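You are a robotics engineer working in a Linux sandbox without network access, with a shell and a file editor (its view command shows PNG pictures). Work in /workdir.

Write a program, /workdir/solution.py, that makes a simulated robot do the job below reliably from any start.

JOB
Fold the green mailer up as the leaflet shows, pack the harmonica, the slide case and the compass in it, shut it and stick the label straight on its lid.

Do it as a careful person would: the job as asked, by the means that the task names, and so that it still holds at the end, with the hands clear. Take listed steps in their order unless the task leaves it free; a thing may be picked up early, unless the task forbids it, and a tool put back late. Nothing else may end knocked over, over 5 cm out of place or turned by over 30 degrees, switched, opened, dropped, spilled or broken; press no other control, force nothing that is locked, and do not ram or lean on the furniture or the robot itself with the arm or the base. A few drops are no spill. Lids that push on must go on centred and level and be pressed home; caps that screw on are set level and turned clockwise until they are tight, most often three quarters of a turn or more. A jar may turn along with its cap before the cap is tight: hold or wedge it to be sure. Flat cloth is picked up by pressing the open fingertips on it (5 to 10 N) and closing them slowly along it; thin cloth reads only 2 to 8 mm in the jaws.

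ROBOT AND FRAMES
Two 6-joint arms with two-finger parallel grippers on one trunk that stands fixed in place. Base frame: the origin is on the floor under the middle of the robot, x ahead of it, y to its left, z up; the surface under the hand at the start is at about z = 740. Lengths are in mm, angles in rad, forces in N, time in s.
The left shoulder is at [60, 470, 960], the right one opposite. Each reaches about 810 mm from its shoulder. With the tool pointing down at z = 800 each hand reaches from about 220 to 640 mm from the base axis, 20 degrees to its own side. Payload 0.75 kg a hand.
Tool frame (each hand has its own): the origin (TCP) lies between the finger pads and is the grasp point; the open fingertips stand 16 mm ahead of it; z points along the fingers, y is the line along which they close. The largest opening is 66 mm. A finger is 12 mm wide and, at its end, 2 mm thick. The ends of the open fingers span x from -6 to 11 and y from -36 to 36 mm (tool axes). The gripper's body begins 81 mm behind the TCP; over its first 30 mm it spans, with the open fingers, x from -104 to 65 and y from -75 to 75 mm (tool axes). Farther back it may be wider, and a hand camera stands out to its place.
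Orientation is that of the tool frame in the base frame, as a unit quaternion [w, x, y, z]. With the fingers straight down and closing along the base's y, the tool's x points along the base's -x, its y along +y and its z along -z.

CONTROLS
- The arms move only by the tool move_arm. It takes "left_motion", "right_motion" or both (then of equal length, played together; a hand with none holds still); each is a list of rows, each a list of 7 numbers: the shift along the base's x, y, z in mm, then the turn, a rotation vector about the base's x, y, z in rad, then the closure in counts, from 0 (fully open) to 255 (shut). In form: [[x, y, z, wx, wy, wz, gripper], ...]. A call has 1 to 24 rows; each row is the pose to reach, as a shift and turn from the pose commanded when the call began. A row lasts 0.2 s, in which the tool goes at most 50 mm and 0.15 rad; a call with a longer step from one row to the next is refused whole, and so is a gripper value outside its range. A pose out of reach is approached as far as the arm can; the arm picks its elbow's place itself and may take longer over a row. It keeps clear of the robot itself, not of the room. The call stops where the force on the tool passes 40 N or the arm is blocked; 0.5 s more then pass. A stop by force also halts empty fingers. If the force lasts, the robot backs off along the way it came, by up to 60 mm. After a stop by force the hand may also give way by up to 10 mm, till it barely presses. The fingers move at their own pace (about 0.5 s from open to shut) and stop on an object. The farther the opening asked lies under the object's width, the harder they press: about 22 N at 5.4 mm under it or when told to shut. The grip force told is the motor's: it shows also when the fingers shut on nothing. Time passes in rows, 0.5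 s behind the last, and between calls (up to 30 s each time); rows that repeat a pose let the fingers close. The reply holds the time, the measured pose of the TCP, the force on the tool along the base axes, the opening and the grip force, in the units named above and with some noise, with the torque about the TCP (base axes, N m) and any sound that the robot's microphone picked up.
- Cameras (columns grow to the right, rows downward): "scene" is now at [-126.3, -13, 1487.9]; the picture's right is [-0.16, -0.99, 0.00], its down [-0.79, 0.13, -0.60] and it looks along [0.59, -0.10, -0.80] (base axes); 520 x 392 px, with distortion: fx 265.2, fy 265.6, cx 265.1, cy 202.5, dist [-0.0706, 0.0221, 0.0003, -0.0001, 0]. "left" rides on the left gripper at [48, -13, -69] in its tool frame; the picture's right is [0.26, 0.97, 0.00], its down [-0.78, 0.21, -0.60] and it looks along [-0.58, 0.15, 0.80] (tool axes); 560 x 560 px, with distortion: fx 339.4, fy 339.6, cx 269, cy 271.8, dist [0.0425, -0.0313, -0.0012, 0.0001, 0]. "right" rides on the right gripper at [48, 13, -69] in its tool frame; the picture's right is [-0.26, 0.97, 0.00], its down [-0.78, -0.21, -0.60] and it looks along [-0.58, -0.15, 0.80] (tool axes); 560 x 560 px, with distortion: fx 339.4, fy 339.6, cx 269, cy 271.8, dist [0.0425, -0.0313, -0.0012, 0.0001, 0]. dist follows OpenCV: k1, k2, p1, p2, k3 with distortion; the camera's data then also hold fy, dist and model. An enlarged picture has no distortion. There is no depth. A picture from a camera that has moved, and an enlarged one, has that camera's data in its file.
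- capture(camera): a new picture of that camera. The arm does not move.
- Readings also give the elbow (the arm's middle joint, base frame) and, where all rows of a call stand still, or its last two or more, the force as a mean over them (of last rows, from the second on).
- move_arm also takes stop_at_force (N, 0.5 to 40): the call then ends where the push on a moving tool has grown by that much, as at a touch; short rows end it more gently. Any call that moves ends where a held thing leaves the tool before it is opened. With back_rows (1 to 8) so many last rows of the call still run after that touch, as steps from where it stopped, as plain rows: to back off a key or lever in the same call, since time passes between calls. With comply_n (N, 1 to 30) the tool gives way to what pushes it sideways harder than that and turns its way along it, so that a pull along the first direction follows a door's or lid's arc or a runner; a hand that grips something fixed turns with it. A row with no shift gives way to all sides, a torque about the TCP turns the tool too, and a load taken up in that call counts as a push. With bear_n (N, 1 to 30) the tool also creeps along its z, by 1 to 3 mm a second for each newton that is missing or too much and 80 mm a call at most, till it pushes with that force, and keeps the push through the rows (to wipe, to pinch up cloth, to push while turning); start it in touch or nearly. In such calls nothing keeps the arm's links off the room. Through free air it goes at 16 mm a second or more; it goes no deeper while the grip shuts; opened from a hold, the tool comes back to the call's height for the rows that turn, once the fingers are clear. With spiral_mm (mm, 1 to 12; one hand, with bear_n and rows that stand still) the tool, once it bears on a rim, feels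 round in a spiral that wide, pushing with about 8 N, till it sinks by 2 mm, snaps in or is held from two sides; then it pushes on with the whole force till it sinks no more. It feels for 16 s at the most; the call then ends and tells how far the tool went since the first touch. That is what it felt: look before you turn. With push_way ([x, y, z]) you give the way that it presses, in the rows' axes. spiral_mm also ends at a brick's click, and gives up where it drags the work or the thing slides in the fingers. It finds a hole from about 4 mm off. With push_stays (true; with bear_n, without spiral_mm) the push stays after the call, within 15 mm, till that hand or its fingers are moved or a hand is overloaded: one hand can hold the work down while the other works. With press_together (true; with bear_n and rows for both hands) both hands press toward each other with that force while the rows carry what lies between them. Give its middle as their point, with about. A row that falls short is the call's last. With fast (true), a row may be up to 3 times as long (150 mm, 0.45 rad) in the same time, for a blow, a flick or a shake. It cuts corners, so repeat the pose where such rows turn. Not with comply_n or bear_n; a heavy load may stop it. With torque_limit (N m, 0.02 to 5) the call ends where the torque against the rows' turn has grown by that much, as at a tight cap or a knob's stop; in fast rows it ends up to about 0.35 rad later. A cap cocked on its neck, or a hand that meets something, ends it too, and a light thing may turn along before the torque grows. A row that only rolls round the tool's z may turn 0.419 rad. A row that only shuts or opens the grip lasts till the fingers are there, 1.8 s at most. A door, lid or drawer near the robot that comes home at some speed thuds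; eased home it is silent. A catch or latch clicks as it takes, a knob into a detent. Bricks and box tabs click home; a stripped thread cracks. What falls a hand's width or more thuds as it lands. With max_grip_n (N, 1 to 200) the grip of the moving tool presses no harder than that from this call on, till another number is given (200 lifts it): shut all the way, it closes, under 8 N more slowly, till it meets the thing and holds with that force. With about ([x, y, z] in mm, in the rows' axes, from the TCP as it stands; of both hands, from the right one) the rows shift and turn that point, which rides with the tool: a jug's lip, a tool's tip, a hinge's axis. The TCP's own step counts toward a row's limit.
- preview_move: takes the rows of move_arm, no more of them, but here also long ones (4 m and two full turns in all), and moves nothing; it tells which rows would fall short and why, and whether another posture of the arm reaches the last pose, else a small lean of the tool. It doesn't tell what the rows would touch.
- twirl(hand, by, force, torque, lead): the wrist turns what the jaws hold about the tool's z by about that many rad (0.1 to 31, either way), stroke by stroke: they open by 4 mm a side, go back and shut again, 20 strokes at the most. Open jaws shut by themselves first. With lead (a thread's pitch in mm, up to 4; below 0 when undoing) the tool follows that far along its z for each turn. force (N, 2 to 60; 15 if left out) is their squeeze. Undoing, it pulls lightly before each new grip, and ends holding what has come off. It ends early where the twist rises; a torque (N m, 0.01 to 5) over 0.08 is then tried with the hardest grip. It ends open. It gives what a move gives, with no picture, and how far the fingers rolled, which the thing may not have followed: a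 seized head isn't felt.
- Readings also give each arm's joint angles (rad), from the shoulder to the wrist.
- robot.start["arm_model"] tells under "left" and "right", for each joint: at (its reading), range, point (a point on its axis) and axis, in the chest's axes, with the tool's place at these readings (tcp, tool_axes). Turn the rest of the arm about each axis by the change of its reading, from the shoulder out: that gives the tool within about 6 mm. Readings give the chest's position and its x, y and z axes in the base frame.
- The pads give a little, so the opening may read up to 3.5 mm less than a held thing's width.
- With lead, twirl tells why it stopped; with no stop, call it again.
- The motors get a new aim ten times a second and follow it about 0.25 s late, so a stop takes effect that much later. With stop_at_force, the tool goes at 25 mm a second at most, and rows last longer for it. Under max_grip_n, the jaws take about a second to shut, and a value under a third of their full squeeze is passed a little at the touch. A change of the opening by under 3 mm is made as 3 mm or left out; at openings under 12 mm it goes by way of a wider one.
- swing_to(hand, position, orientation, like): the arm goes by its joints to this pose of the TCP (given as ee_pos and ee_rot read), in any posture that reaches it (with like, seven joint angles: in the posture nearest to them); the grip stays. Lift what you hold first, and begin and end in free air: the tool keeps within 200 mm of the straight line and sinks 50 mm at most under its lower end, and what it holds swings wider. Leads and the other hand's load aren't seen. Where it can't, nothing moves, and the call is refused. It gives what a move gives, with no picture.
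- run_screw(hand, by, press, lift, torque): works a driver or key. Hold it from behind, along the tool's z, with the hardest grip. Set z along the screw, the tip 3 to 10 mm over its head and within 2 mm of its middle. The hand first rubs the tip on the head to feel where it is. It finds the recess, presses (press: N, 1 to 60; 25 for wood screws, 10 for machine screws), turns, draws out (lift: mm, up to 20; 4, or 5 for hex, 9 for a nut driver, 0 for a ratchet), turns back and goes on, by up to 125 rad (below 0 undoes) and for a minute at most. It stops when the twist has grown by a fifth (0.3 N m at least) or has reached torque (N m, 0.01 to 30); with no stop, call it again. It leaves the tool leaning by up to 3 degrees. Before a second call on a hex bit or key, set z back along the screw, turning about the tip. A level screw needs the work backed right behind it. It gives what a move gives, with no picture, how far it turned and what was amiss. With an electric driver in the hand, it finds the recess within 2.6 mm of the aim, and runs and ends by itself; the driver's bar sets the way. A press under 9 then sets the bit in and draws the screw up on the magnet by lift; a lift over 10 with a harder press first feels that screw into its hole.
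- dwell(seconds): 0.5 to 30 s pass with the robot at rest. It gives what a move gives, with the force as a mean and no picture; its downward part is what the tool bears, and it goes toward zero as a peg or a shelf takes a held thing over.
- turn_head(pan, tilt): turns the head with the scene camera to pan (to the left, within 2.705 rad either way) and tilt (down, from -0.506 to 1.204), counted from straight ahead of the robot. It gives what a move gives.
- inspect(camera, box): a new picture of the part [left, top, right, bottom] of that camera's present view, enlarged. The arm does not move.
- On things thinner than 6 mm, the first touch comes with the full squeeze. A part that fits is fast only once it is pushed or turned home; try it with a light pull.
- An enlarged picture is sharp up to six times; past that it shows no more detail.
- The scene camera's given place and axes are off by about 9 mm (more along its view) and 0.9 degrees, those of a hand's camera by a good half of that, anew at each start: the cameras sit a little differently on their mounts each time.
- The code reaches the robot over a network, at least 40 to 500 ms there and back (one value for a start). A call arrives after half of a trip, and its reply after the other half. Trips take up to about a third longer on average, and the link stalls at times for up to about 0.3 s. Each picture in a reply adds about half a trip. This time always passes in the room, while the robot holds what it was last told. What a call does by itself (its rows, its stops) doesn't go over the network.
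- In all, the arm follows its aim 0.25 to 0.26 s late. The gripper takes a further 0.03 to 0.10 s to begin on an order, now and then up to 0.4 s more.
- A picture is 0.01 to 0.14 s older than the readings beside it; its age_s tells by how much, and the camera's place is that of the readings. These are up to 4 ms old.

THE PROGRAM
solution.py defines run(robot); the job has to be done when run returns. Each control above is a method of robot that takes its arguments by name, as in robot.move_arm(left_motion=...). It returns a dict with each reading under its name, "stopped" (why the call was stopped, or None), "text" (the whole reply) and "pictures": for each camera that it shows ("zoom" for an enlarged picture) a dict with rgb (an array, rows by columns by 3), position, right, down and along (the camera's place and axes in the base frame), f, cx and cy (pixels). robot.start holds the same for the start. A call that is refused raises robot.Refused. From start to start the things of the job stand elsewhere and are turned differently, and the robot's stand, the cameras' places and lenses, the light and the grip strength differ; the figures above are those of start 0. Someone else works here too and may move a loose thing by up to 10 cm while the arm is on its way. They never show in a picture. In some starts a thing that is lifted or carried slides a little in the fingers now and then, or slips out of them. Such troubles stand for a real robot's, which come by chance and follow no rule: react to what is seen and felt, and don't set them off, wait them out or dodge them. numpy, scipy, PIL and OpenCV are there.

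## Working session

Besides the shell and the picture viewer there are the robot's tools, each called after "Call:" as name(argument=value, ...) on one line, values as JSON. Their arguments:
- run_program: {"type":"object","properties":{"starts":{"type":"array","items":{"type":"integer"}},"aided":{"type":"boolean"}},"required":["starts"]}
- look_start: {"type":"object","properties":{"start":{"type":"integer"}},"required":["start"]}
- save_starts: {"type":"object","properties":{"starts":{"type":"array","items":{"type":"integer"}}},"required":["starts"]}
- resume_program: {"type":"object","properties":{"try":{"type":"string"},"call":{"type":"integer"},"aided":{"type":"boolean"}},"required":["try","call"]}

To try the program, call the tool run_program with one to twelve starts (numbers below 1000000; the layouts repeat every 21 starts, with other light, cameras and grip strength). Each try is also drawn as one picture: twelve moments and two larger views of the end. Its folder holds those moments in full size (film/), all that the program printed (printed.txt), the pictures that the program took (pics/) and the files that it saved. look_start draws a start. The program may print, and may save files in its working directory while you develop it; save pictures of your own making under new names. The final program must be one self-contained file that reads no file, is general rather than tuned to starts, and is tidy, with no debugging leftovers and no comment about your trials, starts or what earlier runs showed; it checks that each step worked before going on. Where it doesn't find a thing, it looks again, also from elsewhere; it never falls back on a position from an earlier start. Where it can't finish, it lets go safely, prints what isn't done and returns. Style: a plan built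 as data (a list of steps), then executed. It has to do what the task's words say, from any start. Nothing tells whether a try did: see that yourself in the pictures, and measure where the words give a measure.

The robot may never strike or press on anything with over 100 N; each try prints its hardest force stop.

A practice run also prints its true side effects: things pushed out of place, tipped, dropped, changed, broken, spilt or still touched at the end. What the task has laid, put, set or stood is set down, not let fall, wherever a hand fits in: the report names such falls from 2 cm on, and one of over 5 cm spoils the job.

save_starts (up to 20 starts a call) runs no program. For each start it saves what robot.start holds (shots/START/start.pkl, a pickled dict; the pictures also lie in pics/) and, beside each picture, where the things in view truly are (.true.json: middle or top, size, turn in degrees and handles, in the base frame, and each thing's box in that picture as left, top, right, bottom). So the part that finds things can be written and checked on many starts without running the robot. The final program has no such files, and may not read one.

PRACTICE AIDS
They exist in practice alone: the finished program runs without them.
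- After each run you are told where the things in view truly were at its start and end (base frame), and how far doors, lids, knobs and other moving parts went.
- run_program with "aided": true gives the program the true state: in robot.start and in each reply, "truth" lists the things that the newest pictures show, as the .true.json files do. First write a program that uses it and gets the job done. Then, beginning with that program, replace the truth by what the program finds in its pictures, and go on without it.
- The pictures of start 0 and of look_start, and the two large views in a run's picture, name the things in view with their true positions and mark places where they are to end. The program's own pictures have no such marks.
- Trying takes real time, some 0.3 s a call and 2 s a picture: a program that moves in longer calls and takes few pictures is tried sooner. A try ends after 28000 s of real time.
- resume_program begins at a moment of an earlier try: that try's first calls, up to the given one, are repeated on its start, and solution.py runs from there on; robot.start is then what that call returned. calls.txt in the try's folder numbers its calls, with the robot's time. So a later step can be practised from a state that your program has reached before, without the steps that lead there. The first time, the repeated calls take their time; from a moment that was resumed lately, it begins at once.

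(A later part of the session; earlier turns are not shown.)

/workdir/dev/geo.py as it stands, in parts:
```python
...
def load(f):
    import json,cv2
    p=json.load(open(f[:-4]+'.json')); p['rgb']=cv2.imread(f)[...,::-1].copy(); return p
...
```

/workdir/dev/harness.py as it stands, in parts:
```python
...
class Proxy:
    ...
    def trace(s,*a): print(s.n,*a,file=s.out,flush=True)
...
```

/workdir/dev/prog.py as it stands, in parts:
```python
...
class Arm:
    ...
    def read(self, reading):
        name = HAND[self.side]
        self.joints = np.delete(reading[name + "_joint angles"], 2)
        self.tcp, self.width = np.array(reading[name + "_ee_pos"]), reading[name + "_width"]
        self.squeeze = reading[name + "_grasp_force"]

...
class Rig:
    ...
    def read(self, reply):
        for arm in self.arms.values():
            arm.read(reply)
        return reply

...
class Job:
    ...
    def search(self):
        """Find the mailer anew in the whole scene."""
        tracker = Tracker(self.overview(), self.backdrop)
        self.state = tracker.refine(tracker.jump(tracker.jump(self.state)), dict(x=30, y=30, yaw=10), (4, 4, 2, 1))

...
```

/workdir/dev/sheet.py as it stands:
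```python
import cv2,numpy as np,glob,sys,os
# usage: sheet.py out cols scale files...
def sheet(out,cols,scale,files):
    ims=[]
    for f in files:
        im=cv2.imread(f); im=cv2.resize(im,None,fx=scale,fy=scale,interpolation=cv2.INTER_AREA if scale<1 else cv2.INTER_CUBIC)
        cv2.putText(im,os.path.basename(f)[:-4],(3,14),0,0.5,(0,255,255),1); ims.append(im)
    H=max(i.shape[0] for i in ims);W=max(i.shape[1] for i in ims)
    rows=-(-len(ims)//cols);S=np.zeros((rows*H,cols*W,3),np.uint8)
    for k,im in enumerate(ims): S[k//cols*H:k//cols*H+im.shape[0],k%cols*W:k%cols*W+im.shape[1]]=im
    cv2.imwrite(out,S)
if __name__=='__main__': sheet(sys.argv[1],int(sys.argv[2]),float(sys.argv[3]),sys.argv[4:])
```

```bash
cd /workdir && python3 dev/sheet.py pics/a.png 3 0.8 runs/102_start15/pics/{310,316,318}_zoom.png runs/102_start17/pics/{310,316,318}_zoom.png
```

```text
[ WARN:0@0.008] global loadsave.cpp:275 findDecoder imread_('runs/102_start15/pics/310_zoom.png'): can't open/read file: check file path/integrity
Traceback (most recent call last):
  File "/workdir/dev/sheet.py", line 12, in <module>
    if __name__=='__main__': sheet(sys.argv[1],int(sys.argv[2]),float(sys.argv[3]),sys.argv[4:])
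                             ~~~~~^^^^^^^^^^^^^^^^^^^^^^^^^^^^^^^^^^^^^^^^^^^^^^^^^^^^^^^^^^^^^^
  File "/workdir/dev/sheet.py", line 6, in sheet
    im=cv2.imread(f); im=cv2.resize(im,None,fx=scale,fy=scale,interpolation=cv2.INTER_AREA if scale<1 else cv2.INTER_CUBIC)
                         ~~~~~~~~~~^^^^^^^^^^^^^^^^^^^^^^^^^^^^^^^^^^^^^^^^^^^^^^^^^^^^^^^^^^^^^^^^^^^^^^^^^^^^^^^^^^^^^^^^
cv2.error: OpenCV(4.12.0) /io/opencv/modules/imgproc/src/resize.cpp:4208: error: (-215:Assertion failed) !ssize.empty() in function 'resize'
```

View /workdir/pics/a.png

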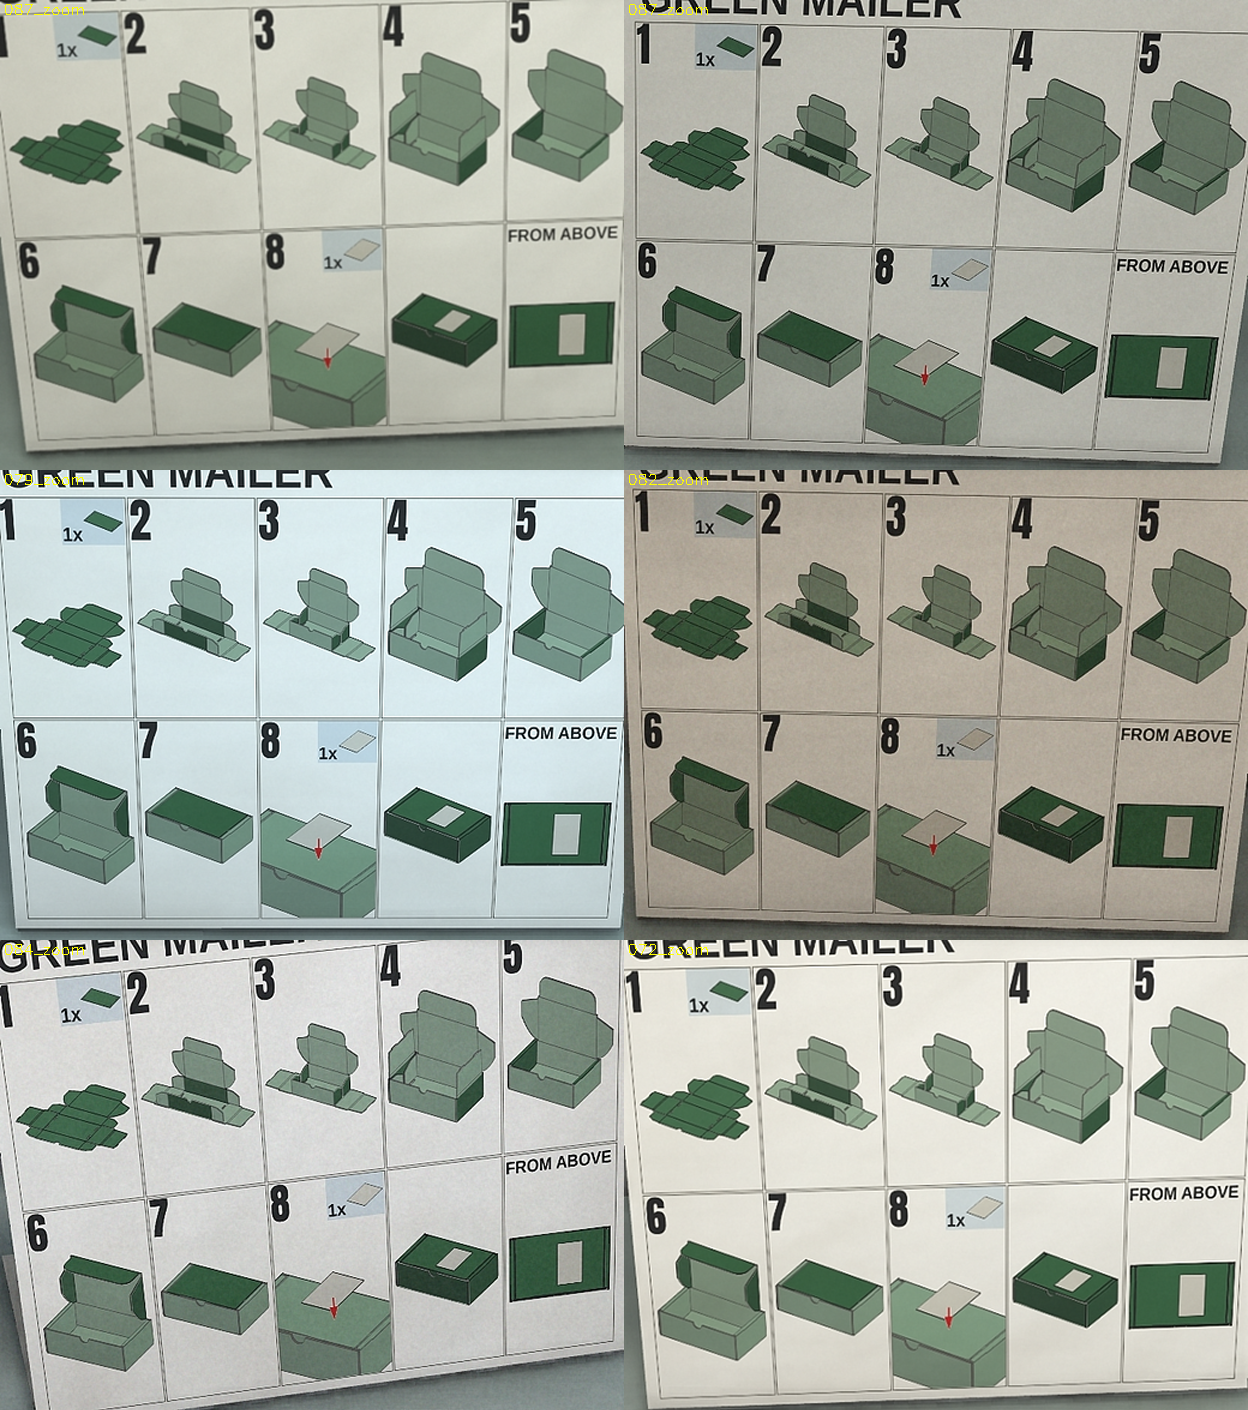

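```bash
cd /workdir && cat dev/logs.py; ls runs/102_start15/pics/*.png | sed 's/.*\///' | tr '\n' ' ' | cut -c900-1800; grep -n "inspect" runs/102_start15/calls.txt | sed -n 40,60p | cut -c1-100
```

```text
import sys,glob,pickle,cv2,os; sys.path.insert(0,'/workdir/dev')
import numpy as np, build
P=build.module(); np.set_printoptions(precision=1,suppress=True,linewidth=200)
def pictures(run):
    """log entries that carry a picture taken on purpose, with rgb"""
    L=pickle.load(open('/workdir/runs/%s/log.pkl'%run,'rb')); F=sorted(glob.glob('/workdir/runs/%s/pics/*.png'%run)); out=[]
    E=[(e,k) for e in L for k in e['pictures']]
    for (e,k),f in zip(E[::-1],F[::-1]):
        assert f.endswith(k+'.png'),(f,k)
        out.append({**e,'kind':k,'file':f,'view':{**e['pictures'][k],'rgb':cv2.imread(f)[...,::-1].copy()}})
    return out[::-1]
def fixed(e):
    c=e['kw']['camera']
    if c=='scene': return P.nudged(e['view'],e['scene_error'])
    s=-1 if c=='left' else 1
    return P.hand_view(s,e['joints'][s],e['view'],e['errors'][s])
oom.png 337_zoom.png 340_zoom.png 342_zoom.png 345_zoom.png 348_zoom.png 351_zoom.png 352_zoom.png 358_zoom.png 360_zoom.png 362_zoom.png 364_zoom.png 367_zoom.png 369_zoom.png 371_zoom.png 373_zoom.png 375_zoom.png 389_zoom.png 390_zoom.png 391_zoom.png 396_zoom.png 399_zoom.png 403_zoom.png 405_zoom.png 408_zoom.png 411_zoom.png 413_zoom.png 420_zoom.png 421_zoom.png 426_zoom.png 430_zoom.png 433_zoom.png 435_zoom.png 438_zoom.png 441_zoom.png 443_zoom.png 450_zoom.png 
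224:224 397.3 s inspect
228:228 401.6 s inspect
231:231 405.7 s inspect
255:255 483.7 s inspect
256:256 484.6 s inspect
260:260 488.8 s inspect
263:263 493.3 s inspect
273:273 511.4 s inspect
277:277 521.3 s inspect
287:287 547.6 s inspect
288:288 548.7 s inspect
293:293 554.4 s inspect
296:296 559.1 s inspect
299:299 565.0 s inspect
301:301 567.7 s inspect
304:304 572.3 s inspect
307:307 576.3 s inspect
309:309 577.7 s inspect
310:310 578.0 s inspect
316:316 587.8 s inspect
318:318 589.6 s inspect
```

```bash
cd /workdir && cat > dev/show.py <<'E'
"""show.py cols scale run:n,n,n ... -> pics/a.png (pictures by call number)"""
import sys; sys.path.insert(0,'/workdir/dev')
import pickle,glob
from sheet import sheet
fs=[]
for a in sys.argv[3:]:
    run,ns=a.split(':')
    L=pickle.load(open('/workdir/runs/%s/log.pkl'%run,'rb')); F=sorted(glob.glob('/workdir/runs/%s/pics/*.png'%run),key=lambda f:(int(f.split('/')[-1].split('_')[0]),f))
    E=[e['n'] for e in L for k in e['pictures']]
    m=dict(zip(E[::-1],F[::-1]))
    fs+=[m[int(n)] for n in ns.split(',')]
sheet('/workdir/pics/a.png',int(sys.argv[1]),float(sys.argv[2]),fs)
E
python3 dev/show.py 3 0.6 102_start15:310,316,318 102_start17:310,316,318
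```

```text
(no output)
```

View /workdir/pics/a.png

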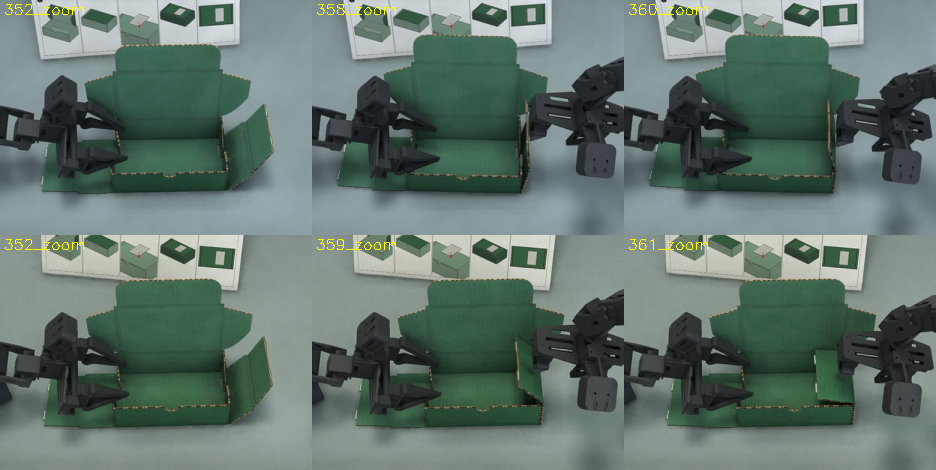

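```bash
cd /workdir && sed -n '/^377 /,/^435 /p' runs/102_start7/trace.txt | grep -v inspect | cut -c1-180; python3 dev/show.py 4 0.5 102_start7:377,400,424,429,431,433,435,485
```

```text
377 PEEK 32 F=84 rfe=161 ro=94 rt=17 B=79 lfe=86 rbe=120 ri=14 lbe=91 x=401 y=-23 yaw=-89
378 664 let_go:1965  |l [-74  10  62] e[-0.5  3.3  2.7] f[-1  0 -3] w60/0 
379 666 let_go:1966  |l [-138   -1  122] e[-0.2  0.5 -3.2] f[ 2  4 -5] w60/0 
380 668 let_go:1965  |r [85 -1 16] e[-0.2  2.3  1.5] f[ 3 -2  2] w32/0 
381 670 let_go:1966  |r [ 90 -17 121] e[-0.8  1.1 -1.5] f[ 1  0 -4] w32/0 
389 LOOK 409,-15,-92.7 d[  4.6 -15.    1.4] F=88/? B=87/? lfe=92/86 lbe=92/? rfe=89/? rbe=91/? ro=60/53 rr=18/4+13 
390 LOOK 404,-2,-94.1 d[-0.  -1.8 -0.1] F=85/? B=77/? lfe=92/86 lbe=92/? rfe=89/? rbe=91/? ro=60/53 rr=18/4+13 
394 LOOK 405,-4,-93.9 d[ 0.4 -3.9  0.1] F=85/84 B=77/78 lfe=92/86 lbe=92/91 rfe=89/92 rbe=91/89 ro=60/? rr=18/4+13 
395 687 lock_side:1630>make_room:1269>slide_mailer:1236>press_on:1175  |r [ 0 -8 11] e[ 0.4  0.3 -1.1] f[ 8 -4  2] w66/0 
396 689 lock_side:1630>make_room:1269>slide_mailer:1236>press_on:1176  |r [-1 -6  5] e[-1.2 -0.   0.6] f[-12   6  19] w65/0 
397 LOOK 404,-1,-94.2 d[-0.3 -1.2 -0.1] F=85/84 B=77/78 lfe=92/86 lbe=92/91 rfe=89/92 rbe=91/89 ro=60/52 rr=18/4+-1 
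398 692 lock_side:1630>make_room:1269>slide_mailer:1244  |r [20 -4  5] e[ 1.3 -0.1  0.5] f[13 -3 19] w66/0 
399 694 lock_side:1630>make_room:1269>slide_mailer:1248>lift_off:1182  |r [ -1 -50 135] e[-1.3  1.2  0.8] f[ 1  0 -3] w66/0 
403 LOOK 404,-15,-94.4 d[-1.2 -1.6 -0.4] F=86/? B=73/? lfe=92/? lbe=92/? rfe=89/92 rbe=91/89 ro=60/51 rr=18/4+13 
407 LOOK 404,-17,-93.6 d[-1.3 -4.1  0.5] F=86/83 B=73/75 lfe=92/86 lbe=92/91 rfe=89/? rbe=91/? ro=60/? rr=18/-1+-1 
408 704 lock_side:1634>stand_walls:1552  |l [-72   5  76] e[-0.4  0.4 -0.1] f[-2 -4  3] w66/0 
409 707 lock_side:1634>stand_walls:1554  |l [-74  -1  57] e[-0.5 -4.1 -3.3] f[ 3  1 10] w46/0 
410 PEEK stroke F=90 rfe=92 B=81 lfe=84 lbe=91 x=405 y=-11 yaw=-95
411 710 lock_side:1634>stand_walls:1555  |l [-72   5  73] e[ 0.2  1.1 -2.8] f[-3 -4  2] w66/0 
412 713 lock_side:1634>stand_walls:1554  |l [-75  -1  57] e[-1.7 -4.1 -3.4] f[1 2 9] w46/0 
413 PEEK stroke F=91 rfe=92 B=80 lfe=82 lbe=91 x=405 y=-11 yaw=-96
414 715 lock_side:1634>stand_walls:1555  |l [-72   3  73] e[-0.2 -0.7 -3.5] f[-2 -3  1] w66/0 
415 LOOK 407,-15,-95.4 d[-1.6 -2.4  0.7] F=86/84 B=78/80 lfe=92/82 lbe=92/91 rfe=89/? rbe=91/? ro=60/? rr=18/-1+-1 
416 717 lock_side:1634>stand_walls:1558  |l [-71  10  72] e[-0.6  0.6  0.2] f[-1 -5  4] w66/0 
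417 720 lock_side:1634>stand_walls:1559  |l [-72  -4  62] e[-1.5 -1.4 -1.2] f[4 7 1] w66/0 
418 PEEK back F=84 B=92 lfe=82 lbe=93 x=404 y=-10 yaw=-95
419 722 lock_side:1634>stand_walls:1560  |l [-73  -5  59] e[-1.7 -3.2 -1.7] f[-3 -2 12] w65/0 
420 724 lock_side:1634>stand_walls:1561  |l [-73   1  59] e[ 0.2 -3.4 -0.6] f[-3 -4 14] w56/0 
421 PEEK home F=89 B=90 lfe=81 lbe=95 x=404 y=-11 yaw=-96
422 725 lock_side:1634>stand_walls:1564  |l [-72   1  59] e[ 0.3 -2.9 -0. ] f[1 1 7] w60/0 
423 LOOK 408,-15,-95.5 d[ 0.4 -2.6  0.6] F=89/88 B=87/88 lfe=92/82 lbe=92/96 rfe=89/? rbe=91/? ro=60/? rr=18/-1+-1 
424 PEEK on ears F=88 B=88 lfe=82 lbe=96 x=404 y=-11 yaw=-96
428 733 lock_side:1643  |r [114  -5  76] e[-6.5 -4.2  1.7] f[ 4 -3  2] w66/0 
429 PEEK up rfe=92 ro=64 rt=14 lfe=82 rbe=89 ri=72 lbe=96 x=404 y=-11 yaw=-95
430 735 lock_side:1644  |r [104  -5  59] e[-2.5 -4.1 -3.6] f[ 4 -3  4] w66/0 
431 PEEK 50 rfe=92 ro=68 rt=14 lfe=82 rbe=89 ri=91 lbe=96 x=404 y=-11 yaw=-95
432 737 lock_side:1645  |r [98 -1 51] e[-0.6  0.3  3.5] f[ 6 -8 13] w55/1 
433 PEEK level rfe=102 ro=67 rt=14 lfe=82 rbe=100 ri=104 lbe=95 x=404 y=-11 yaw=-95
434 740 lock_side:1647>pinch_side:1613  |r [70  8 51] e[-14.7  11.1  36.4] f[ 19 -11  29] w48/33 Traceback (most recent call last):
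  File "/workdir/dev/show.py", line 11, in <module>
    fs+=[m[int(n)] for n in ns.split(',')]
         ~^^^^^^^^
KeyError: 400
```

```bash
cd /workdir && python3 dev/show.py 4 0.6 102_start7:377,389,403,424,429,431,433,485
```

```text
(no output)
```

View /workdir/pics/a.png

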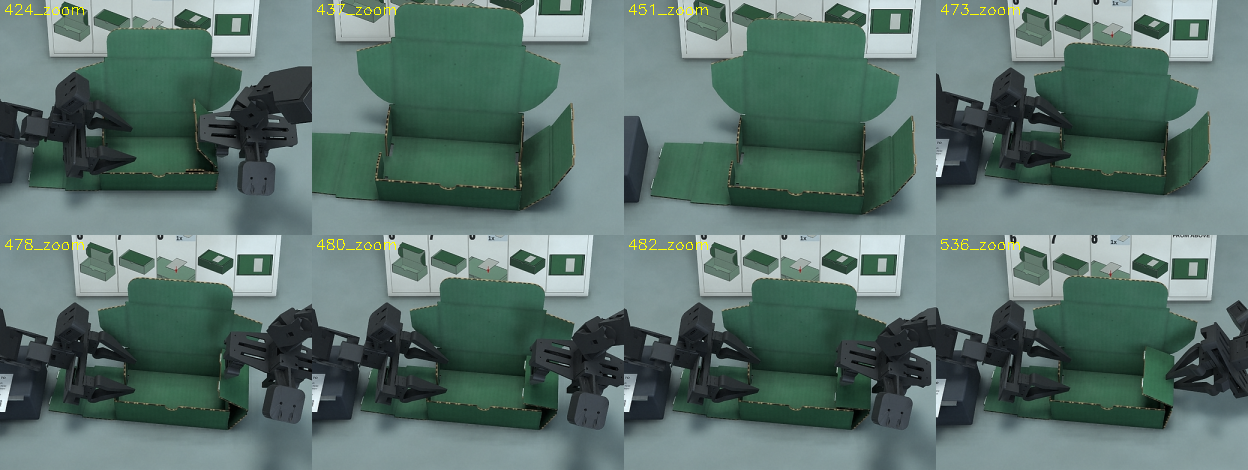

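```bash
cd /workdir && for r in 102_start3 102_start17; do echo $r; awk '/SNAP 16/{f=1} /SNAP 17/{exit} f' runs/$r/trace.txt | grep -v "inspect" | sed -e 's/ l[fb]e=[^ ]*//g; s/ r[fb]e=[^ ]*//g; s/ [lr][ort]=[^ ]*//g; s/ [lr][ri]=[^ ]*//g' | cut -c1-150; done
```

```text
102_start3
663 SNAP 16 shut the lid
664 LOOK 408,-131,-86.0 d[ 1.1  0.4 -0.5] F=90/? B=90/? T=59/59 lw=93/? rw=92/91 
667 LOOK 408,-131,-86.1 d[ 1.1  0.4 -0.5] F=90/89 B=90/89 T=59/59 lw=93/92 rw=92/91 
668 1380 shut_lid:1835>tuck_flap:1823  |r [ -1  44 214] e[-0.9 -0.1 -0.7] f[-7 11  2] w46/0 
669 1384 shut_lid:1835>tuck_flap:1825  |r [  0  20 145] e[ 0.3 -2.6 -3.8] f[-7  8  5] w44/2 
670 PEEK down F=89 B=90 lw=92 L=9 rw=91 T=111 x=400 y=-133 yaw=-86
671 1386 shut_lid:1835>tuck_flap:1827  |r [  1  20 144] e[ 0.7 -0.8 -1.2] f[-6  9  6] w34/4 
672 PEEK grip F=89 B=91 lw=92 L=11 rw=91 T=118 x=399 y=-133 yaw=-87
673 1392 shut_lid:1835>tuck_flap:1828  |r [  2 -36  76] e[ 1.9 -2.8 -4.1] f[-3  1  4] w33/3 
674 PEEK 68 F=89 lw=92 L=69 rw=91 T=114 x=401 y=-136 yaw=-87
675 1395 shut_lid:1835>tuck_flap:1829  |r [  2 -49  72] e[ 2.  -0.3 -2.2] f[ 2  0 -1] w55/2 
676 1399 shut_lid:1838  |r [  3 -66  51] e[ 2.5 -2.1 -4.3] f[ 1  1 10] w66/0 
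677 PEEK shut F=89 lw=92 L=91 rw=91 T=88 x=398 y=-137 yaw=-86
678 1415 shut_lid:1839>wait:383  |l [-571  -92  260] e[-2.1 -2.6 -0.4] f[0 0 0] w0/18 |r [  3 -66  51] e[ 2.5 -2.2 -4.3] f[ 0  1 12] w66/0 
679 1418 shut_lid:1840  |r [ -1 -64 124] e[-0.8 -0.8 -1.4] f[ 1 -1 -4] w66/0 
681 LOOK 404,-137,-85.8 d[-0.2 -0.  -0.2] F=90/89 B=90/? L=64/91 T=90/? lw=93/? rw=92/91 
682 LOOK 405,-138,-85.9 d[ 0.3 -0.2 -0.3] F=90/89 B=90/? L=93/91 T=118/? lw=93/? rw=92/91 
683 LOOK 405,-137,-85.9 d[ 0.3 -0.1 -0.3] F=90/89 B=90/? L=93/91 T=118/? lw=93/? rw=92/91 
685 LOOK 405,-137,-85.9 d[ 0.5 -0.1 -0.3] F=90/89 B=90/? L=93/91 T=118/88 lw=93/92 rw=92/91 
686 1431 shut_lid:1838  |r [  3 -66  51] e[ 2.7 -2.2 -4.1] f[-2  3 14] w66/0 
687 PEEK shut F=89 lw=92 L=91 rw=91 T=88 x=397 y=-139 yaw=-86
688 1447 shut_lid:1839>wait:383  |l [-577  -86  260] e[-2.1 -2.6 -0.4] f[0 0 0] w0/18 |r [  3 -66  52] e[ 2.9 -2.2 -4. ] f[-1  2 14] w66/0 
689 1450 shut_lid:1840  |r [ -1 -64 124] e[-0.8 -0.9 -1.2] f[ 1 -1 -3] w66/0 
691 LOOK 403,-140,-85.9 d[ 0.3 -0.2 -0.3] F=90/89 B=90/? L=96/91 T=90/? lw=93/? rw=92/91 
691 END 16 shut the lid True 403,-140,-85.9 d[ 0.3 -0.2 -0.3] F=90/89 B=90/? L=96/91 T=90/? lw=93/? rw=92/91
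102_start17
592 SNAP 16 shut the lid
593 LOOK 410,-133,-84.0 d[ 0.6 -1.6 -0.5] F=90/89 B=90/? T=56/57 lw=95/? rw=95/93 
596 LOOK 410,-133,-84.1 d[ 0.6 -1.5 -0.5] F=90/89 B=90/90 T=56/57 lw=95/93 rw=95/93 
597 1054 shut_lid:1835>tuck_flap:1823  |r [  0  39 211] e[ 0.4 -0.3 -2.7] f[-1  1  2] w46/0 
598 1055 shut_lid:1835>tuck_flap:1824>settle:475  |r [  0  41 213] e[-0.1  1.2 -1.2] f[-1  1 -2] w46/0 
599 1059 shut_lid:1835>tuck_flap:1825  |r [  2  17 141] e[ 2.3 -3.7 -6.3] f[-6  8  2] w44/0 
600 PEEK down B=91 F=89 L=11 lw=93 rw=93 T=115 x=407 y=-126 yaw=-83
601 1060 shut_lid:1835>tuck_flap:1827  |r [  4  16 140] e[ 3.5 -1.7 -3.6] f[-4  6  5] w34/2 
602 PEEK grip B=91 F=89 L=11 lw=93 rw=93 T=125 x=402 y=-127 yaw=-84
603 1065 shut_lid:1835>tuck_flap:1828  |r [  2 -37  76] e[ 2.4 -3.2 -4.6] f[-1  0  5] w32/3 
604 PEEK 68 F=89 L=68 lw=93 rw=93 T=125 x=402 y=-128 yaw=-84
605 1067 shut_lid:1835>tuck_flap:1829  |r [  1 -48  74] e[ 1.3  0.7 -0.1] f[ 1  1 -1] w56/1 
606 1070 shut_lid:1838  |r [  2 -65  52] e[ 2.3 -1.8 -3.2] f[-1  3 15] w66/0 
607 PEEK shut F=89 L=91 lw=93 rw=93 T=88 x=400 y=-129 yaw=-83
608 1086 shut_lid:1839>wait:383  |l [-575  -74  260] e[-1.9 -2.6 -0.8] f[0 0 0] w0/25 |r [  2 -65  52] e[ 2.2 -1.8 -3.2] f[-1  3 15] w66/0 
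609 1088 shut_lid:1840  |r [ -2 -63 125] e[-1.7  0.1 -0.5] f[-1  1 -4] w66/0 
611 LOOK 400,-138,-83.8 d[-0.5 -2.9 -0.3] F=90/89 B=90/? L=74/? T=90/88 lw=95/? rw=95/93 
612 LOOK 400,-138,-83.9 d[-0.8 -2.6 -0.4] F=90/89 B=90/? L=99/? T=78/88 lw=95/? rw=95/93 
613 LOOK 400,-138,-83.9 d[-0.7 -2.6 -0.3] F=90/89 B=90/? L=99/? T=78/88 lw=95/? rw=95/93 
616 LOOK 400,-138,-83.9 d[-0.6 -2.4 -0.3] F=90/89 B=90/91 L=99/91 T=78/88 lw=95/93 rw=95/93 
617 1096 shut_lid:1833>make_room:1269>slide_mailer:1236>press_on:1175  |r [ 0 -1 65] e[ 0.4 -0.6  0.5] f[0 2 1] w66/0 
618 1098 shut_lid:1833>make_room:1269>slide_mailer:1236>press_on:1176  |r [ 0  0 62] e[ 0.3 -0.   1.5] f[ 0  0 23] w66/0 
619 LOOK 401,-138,-83.7 d[-0.1 -2.4 -0.2] F=90/89 B=90/91 L=99/91 T=78/88 lw=95/93 rw=95/93 
620 1102 shut_lid:1833>make_room:1269>slide_mailer:1244  |r [-3  5 62] e[ 4.1 -0.4  1.9] f[-7  4 11] w66/0 
621 1104 shut_lid:1833>make_room:1269>slide_mailer:1248>lift_off:1182  |r [  1   1 130] e[ 0.5  0.6 -0.1] f[ 0  0 -3] w66/0 
624 LOOK 406,-133,-84.6 d[ 0.1 -2.4 -0. ] F=90/89 B=90/? L=99/? T=78/88 lw=95/? rw=95/93 
626 LOOK 406,-133,-84.7 d[ 0.4 -2.3 -0.1] F=90/89 B=90/? L=99/91 T=78/88 lw=95/93 rw=95/93 
627 1114 shut_lid:1838  |r [  3 -66  52] e[ 3.3 -2.2 -3.3] f[ 3 -1 13] w66/0 
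628 PEEK shut F=89 L=91 lw=93 rw=93 T=88 x=403 y=-125 yaw=-84
629 1130 shut_lid:1839>wait:383  |l [-574  -76  260] e[-1.9 -2.7 -0.8] f[0 0 0] w0/25 |r [  3 -66  52] e[ 3.4 -2.2 -3.4] f[ 2 -2 16] w66/0 
630 1132 shut_lid:1840  |r [ -1 -63 124] e[-0.9  0.  -1.1] f[ 0  0 -4] w66/0 
632 LOOK 405,-134,-84.5 d[-0.7 -2.   0.1] F=90/89 B=90/? L=99/? T=90/88 lw=95/? rw=95/93 
632 END 16 shut the lid True 405,-134,-84.5 d[-0.7 -2.   0.1] F=90/89 B=90/? L=99/? T=90/88 lw=95/? rw=95/93
```

```bash
cd /workdir && for r in 102_start18 102_start17; do echo $r; awk '/SNAP 1 /{f=1} /SNAP 2 /{exit} f' runs/$r/trace.txt | grep -v "inspect" | grep -E "1244|LOOK|1176" | sed 's/square_blank:[0-9]*>make_room:[0-9]*>//' | cut -c1-170; done
```

```text
102_start18
71 LOOK 345,39,-54.9 d[-0.3  0.   0.2] rr=0/-1+0 
75 LOOK 345,39,-54.9 d[-0.3  0.3  0.1] lr=0/0+-1 rr=0/0+-1 
77 88 slide_mailer:1236>press_on:1176  |l [-75  70   3] e[-0.  -0.4 -0.3] f[ 7  1 13] w0/23 |r [74 70  4] e[-1.4  0.1  0.8] f[-3 13 17] w0/23 
78 LOOK 345,39,-54.8 d[-0.1  0.5  0.3] lr=0/0+-1 rr=0/0+-1 
79 92 slide_mailer:1244  |l [ 29 124   4] e[-2.9 -0.5 -0.1] f[-15  -5  18] w0/23 |r [164  38   4] e[ 9.3 -0.3  0.4] f[-1 10  5] w0/22 
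85 LOOK 401,-1,-77.7 d[0.6 0.7 0.4] 
90 LOOK 401,-1,-77.7 d[0.6 0.5 0.4] lr=0/0+-1 rr=0/0+-1 
92 112 slide_mailer:1236>press_on:1176  |l [-75  70   3] e[-0.3  0.3 -0.2] f[ 6  5 14] w0/23 |r [75 70  4] e[-0.2 -0.   0.6] f[ 0  4 21] w0/23 
93 LOOK 402,-0,-77.2 d[ 1.3  1.  -0.1] lr=0/0+-1 rr=0/0+-1 
94 114 slide_mailer:1244  |l [-71  77   3] e[-2.  -3.6 -0.2] f[ -9 -11  17] w0/22 |r [80 45  4] e[ 2.6 -1.9  0.6] f[-2 13  6] w0/22 
100 LOOK 403,1,-81.3 d[ 1.3  0.8 -0.2] 
105 LOOK 403,1,-81.3 d[ 1.4  0.6 -0.2] lr=0/0+-1 rr=0/0+-1 
107 134 slide_mailer:1236>press_on:1176  |l [-75  70   4] e[ 0.4  0.1 -0.1] f[ 6  6 17] w0/22 |r [75 70  4] e[-0.1 -0.4  0.5] f[-3  4 19] w0/22 
108 LOOK 404,1,-81.0 d[1.3 0.8 0.1] lr=0/0+-1 rr=0/0+-1 
109 137 slide_mailer:1244  |l [-74  70   4] e[-1.1 -2.6 -0. ] f[-10 -10  17] w0/23 |r [77 48  4] e[ 2.4 -1.6  0.6] f[-3 13  6] w0/22 
115 LOOK 403,3,-82.6 d[ 0.6  1.  -0.5] 
120 LOOK 403,3,-82.5 d[ 0.6  0.9 -0.5] lr=0/0+-1 rr=0/0+-1 
122 157 slide_mailer:1236>press_on:1176  |l [-75  70   4] e[-0.  -0.4 -0.1] f[ 9  7 15] w0/23 |r [75 70  4] e[ 0.1 -0.5  0.7] f[-1  3 20] w0/23 
123 LOOK 404,3,-82.4 d[ 1.6  1.1 -0.3] lr=0/0+-1 rr=0/0+-1 
124 160 slide_mailer:1244  |l [-74  69   4] e[-0.8 -2.4 -0.1] f[-8 -9 17] w0/24 |r [78 50  4] e[ 2.1 -1.7  0.5] f[-4 13  6] w0/22 
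130 LOOK 402,4,-83.9 d[1.1 1.1 0.2] 
131 LOOK 402,4,-83.9 d[0.9 1.  0.1] 
136 LOOK 402,4,-83.9 d[0.9 1.1 0.1] lr=0/0+-1 rr=0/0+-1 
138 180 slide_mailer:1236>press_on:1176  |l [-75  69   3] e[-0.4 -1.3 -0.4] f[ 5  4 16] w0/23 |r [75 69  4] e[-0.4 -0.8  0.6] f[-6  7 18] w0/22 
139 LOOK 403,4,-83.8 d[0.9 0.3 0.3] lr=0/0+-1 rr=0/0+-1 
140 183 slide_mailer:1244  |l [-75  70   3] e[-1.4 -1.  -0.2] f[-10 -10  17] w0/22 |r [77 53  4] e[ 2.2 -0.9  0.5] f[-3 13  6] w0/22 
146 LOOK 401,5,-85.2 d[ 0.5  0.5 -0.1] 
102_start17
71 LOOK 298,-28,-116.0 d[ 0.3 -0.1 -0.4] 
75 LOOK 298,-28,-115.9 d[ 0.3 -0.3 -0.4] lr=0/0+-1 rr=0/0+-1 
77 79 slide_mailer:1236>press_on:1176  |l [-75  70   2] e[ 0.  -0.1 -1.2] f[ 4  6 16] w0/25 |r [76 70  4] e[ 0.5 -0.3  0. ] f[-7  2 16] w0/26 
78 LOOK 298,-28,-116.0 d[ 0.5 -0.4 -0.5] lr=0/0+-1 rr=0/0+-1 
79 84 slide_mailer:1244  |l [-168   98    2] e[-6.1  1.9 -1.3] f[  1 -10  15] w0/26 |r [-24 160   3] e[ 2.5 -1.7 -0.5] f[ 9 -9 16] w0/25 
85 LOOK 386,7,-96.1 d[ 1.4 -0.7 -0.5] 
90 LOOK 386,7,-96.1 d[ 1.3 -0.9 -0.5] lr=0/0+-1 rr=0/0+-1 
92 102 slide_mailer:1236>press_on:1176  |l [-75  68   2] e[ 0.1 -2.  -1.3] f[ 1  5 20] w0/25 |r [76 69  3] e[ 0.6 -0.5 -0.6] f[-1  1 17] w0/26 
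93 LOOK 386,7,-96.1 d[ 1.6 -0.7 -0.5] lr=0/0+-1 rr=0/0+-1 
94 105 slide_mailer:1244  |l [-76  61   3] e[-0.8 -0.1 -1. ] f[-1 -3  0] w0/25 |r [73 72  6] e[-1.  -5.3  1.9] f[-2  3  0] w0/0 stopped in row 8 (right hand): the force o
105 LOOK 386,9,-93.6 d[ 1.  -0.5  0. ] 
106 LOOK 386,9,-93.5 d[ 1.  -0.5  0. ] 
```

```bash
cd /workdir && python3 dev/show.py 3 0.8 102_start18:85,108,130 102_start17:93,105,106; python3 - <<'E'
import pickle
L=pickle.load(open('/workdir/runs/102_start18/log.pkl','rb'))
print([e['leaflet'] for e in L if e['n']==85]); 
E
```

```text
[np.float64(692.0)]
```

View /workdir/pics/a.png

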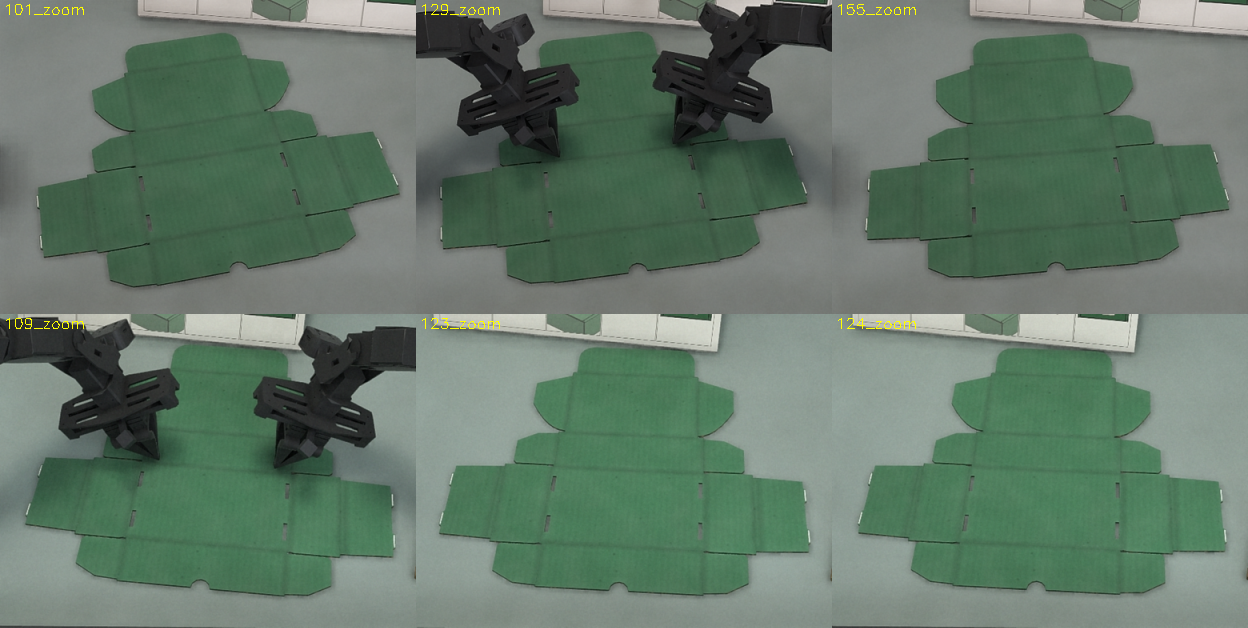

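```bash
cd /workdir && cat > /tmp/a.py <<'E'
import re,glob,numpy as np
for f in sorted(glob.glob('runs/098_*/trace.txt')+glob.glob('runs/10*/trace.txt')):
    L=open(f).read().split('\n'); pose=None; pend=None
    for l in L:
        m=re.search(r'LOOK (-?\d+),(-?\d+),(-?[\d.]+)',l)
        if m:
            p=np.array([float(v) for v in m.groups()])
            if pend: print(f[5:17],pend[0],'->',p,pend[1]); pend=None
            pose=p
        if re.search(r'slide_mailer:\d+  \|l.*\|r',l) and 'square' in l:
            pend=(pose,' '.join(re.findall(r'f\[.*?\]',l))+(' STOP' if 'stopped' in l else ''))
E
python3 /tmp/a.py
```

```text
098_start0/t [ 370.   -68.  -113.4] -> [372.  -25.  -97.4] f[ 4 10  7] f[14 -4 18]
098_start0/t [374. -26. -98.] -> [370.  -26.  -91.8] f[6 9 8] f[12 -3 16]
098_start1/t [342.  -32.  -76.4] -> [386.   -4.  -88.3] f[ -3 -10  15] f[  5 -10  16]
098_start2/t [ 341.   -53.  -114.8] -> [395.    6.  -98.5] f[ -4 -15  17] f[13 -9 19]
098_start2/t [395.    6.  -98.5] -> [385.   13.  -91.2] f[ 5 11  6] f[12 -6 17]
098_start4/t [332.   57.  -66.7] -> [388.    4.  -84.8] f[-13  -6  17] f[-4  8  7]
098_start5/t [ 345.   -71.  -117.9] -> [379.  -12.  -99.5] f[3 7 8] f[13 -7 19]
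098_start5/t [380.  -12.  -99.6] -> [375. -14. -93.] f[7 8 7] f[ 9 -2 16]
098_start5/t [376.  -13.  -92.9] -> [378. -16. -91.] f[8 7 7] f[10 -5 16]
098_start6/t [286.   66.  -80.2] -> [387.    9.  -87.8] f[-11 -10  18] f[ 0 -8 16]
100_start1/t [342.  -31.  -76.4] -> [386.    6.  -88.2] f[ -2 -10  15] f[ 6 -9 15]
100_start10/ [367.   15.  -65.2] -> [399.    1.  -82.4] f[-12  -8  18] f[ 0  5 14]
100_start10/ [400.   1. -82.] -> [398.    5.  -85.2] f[ -6 -12  15] f[-4 12  5]
100_start3/t [349.  -35.  -75.6] -> [375.  -39.  -86.2] f[ -9 -11  17] f[-7  7  2]
100_start7/t [ 361.   -22.  -119.1] -> [ 386.    -1.  -101.5] f[ 2 11  6] f[14 -5 19]
100_start7/t [ 387.    -1.  -101.5] -> [388.   -0.  -93.5] f[5 8 7] f[11 -4 16]
100_start7/t [388.   -0.  -93.4] -> [388.   -6.  -90.8] f[7 7 7] f[11 -4 16]
100_start8/t [275.  -89.  -72.4] -> [399.  -10.  -86.9] f[ -5 -10  18] f[ 5 -9 16]
100_start9/t [327.  -62.  -89.1] -> [388.  -13.  -89.4] f[ -1 -10  16] f[ 8 -9 16]
101_start1/t [341.  -31.  -76.6] -> [387.    5.  -88.4] f[-3 -9 17] f[  6 -10  15]
101_start10/ [367.   14.  -65.2] -> [398.    1.  -82.5] f[-11  -7  16] f[-4 11  6]
101_start10/ [399.    0.  -82.5] -> [398.    5.  -86.3] f[ -5 -12  18] f[-4 13  6]
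101_start12/ [ 343.   30. -131.] -> [387.   15.  -99.7] f[-2 11  7] f[13 -6 16]
101_start12/ [ 389.    14.  -100.2] -> [390.   3. -94.] f[ 1 13  7] f[  4 -12  17]
101_start13/ [367.  -22.  -78.7] -> [385.    3.  -86.7] f[ -3 -12  17] f[ 9 -5 15]
101_start14/ [330.  -71.  -63.7] -> [383.  -20.  -83.8] f[-7 -9 17] f[  5 -11  16]
101_start14/ [384.  -20.  -83.9] -> [387.  -14.  -87.4] f[ -5 -12  17] f[-2 12  4]
101_start15/ [280.   60.  -77.5] -> [397.   11.  -88.4] f[-11 -11  19] f[  1 -11  17]
101_start3/t [349.  -35.  -75.5] -> [377.  -37.  -86.4] f[ -7 -11  15] f[-7  7  7]
101_start7/t [ 361.   -21.  -119.1] -> [388.   -0.  -99.9] f[1 9 8] f[14 -6 17]
101_start7/t [388.   -0.  -99.9] -> [389.   -1.  -92.1] f[5 9 8] f[11 -4 16]
101_start7/t [389.   -1.  -92.1] -> [387.   -6.  -90.2] f[7 6 8] f[10 -3 16]
102_start1/t [345.  -31.  -76.5] -> [387.    3.  -88.2] f[ -4 -11  17] f[  7 -11  13]
102_start12/ [ 343.   30. -131.] -> [388.   25.  -99.9] f[-2 11  7] f[11 -6 17]
102_start12/ [ 390.    24.  -100.4] -> [388.   14.  -93.3] f[ 2 13  8] f[  8 -11  17]
102_start15/ [281.   59.  -77.3] -> [398.   11.  -87.8] f[-10 -10  18] f[  0 -11  17]
102_start16/ [347.  -81.  -54.7] -> [394.   -5.  -82.4] f[-10 -10  17] f[ 7 -8 15]
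102_start16/ [395.   -5.  -82.4] -> [395.    8.  -88.9] f[ -3 -13  16] f[-1 12  6]
102_start17/ [ 298.  -28. -116.] -> [386.    7.  -96.1] f[  1 -10  15] f[ 9 -9 16]
102_start17/ [386.    7.  -96.1] -> [386.    9.  -93.6] f[-1 -3  0] f[-2  3  0] STOP
102_start18/ [345.   39.  -54.8] -> [401.   -1.  -77.7] f[-15  -5  18] f[-1 10  5]
102_start18/ [402.   -0.  -77.2] -> [403.    1.  -81.3] f[ -9 -11  17] f[-2 13  6]
102_start18/ [404.   1. -81.] -> [403.    3.  -82.6] f[-10 -10  17] f[-3 13  6]
102_start18/ [404.    3.  -82.4] -> [402.    4.  -83.9] f[-8 -9 17] f[-4 13  6]
102_start18/ [403.    4.  -83.8] -> [401.    5.  -85.2] f[-10 -10  17] f[-3 13  6]
102_start3/t [349.  -35.  -75.5] -> [375.  -38.  -86.6] f[ -8 -10  17] f[-6  7  4]
102_start7/t [ 361.  -22. -119.] -> [ 387.    -1.  -100.6] f[ 1 10  6] f[13 -7 18]
102_start7/t [ 387.    -1.  -100.6] -> [388.   1. -92.] f[5 8 8] f[12 -6 17]
102_start7/t [389.    1.  -91.9] -> [388.   -6.  -90.5] f[7 5 8] f[11 -4 15]
```

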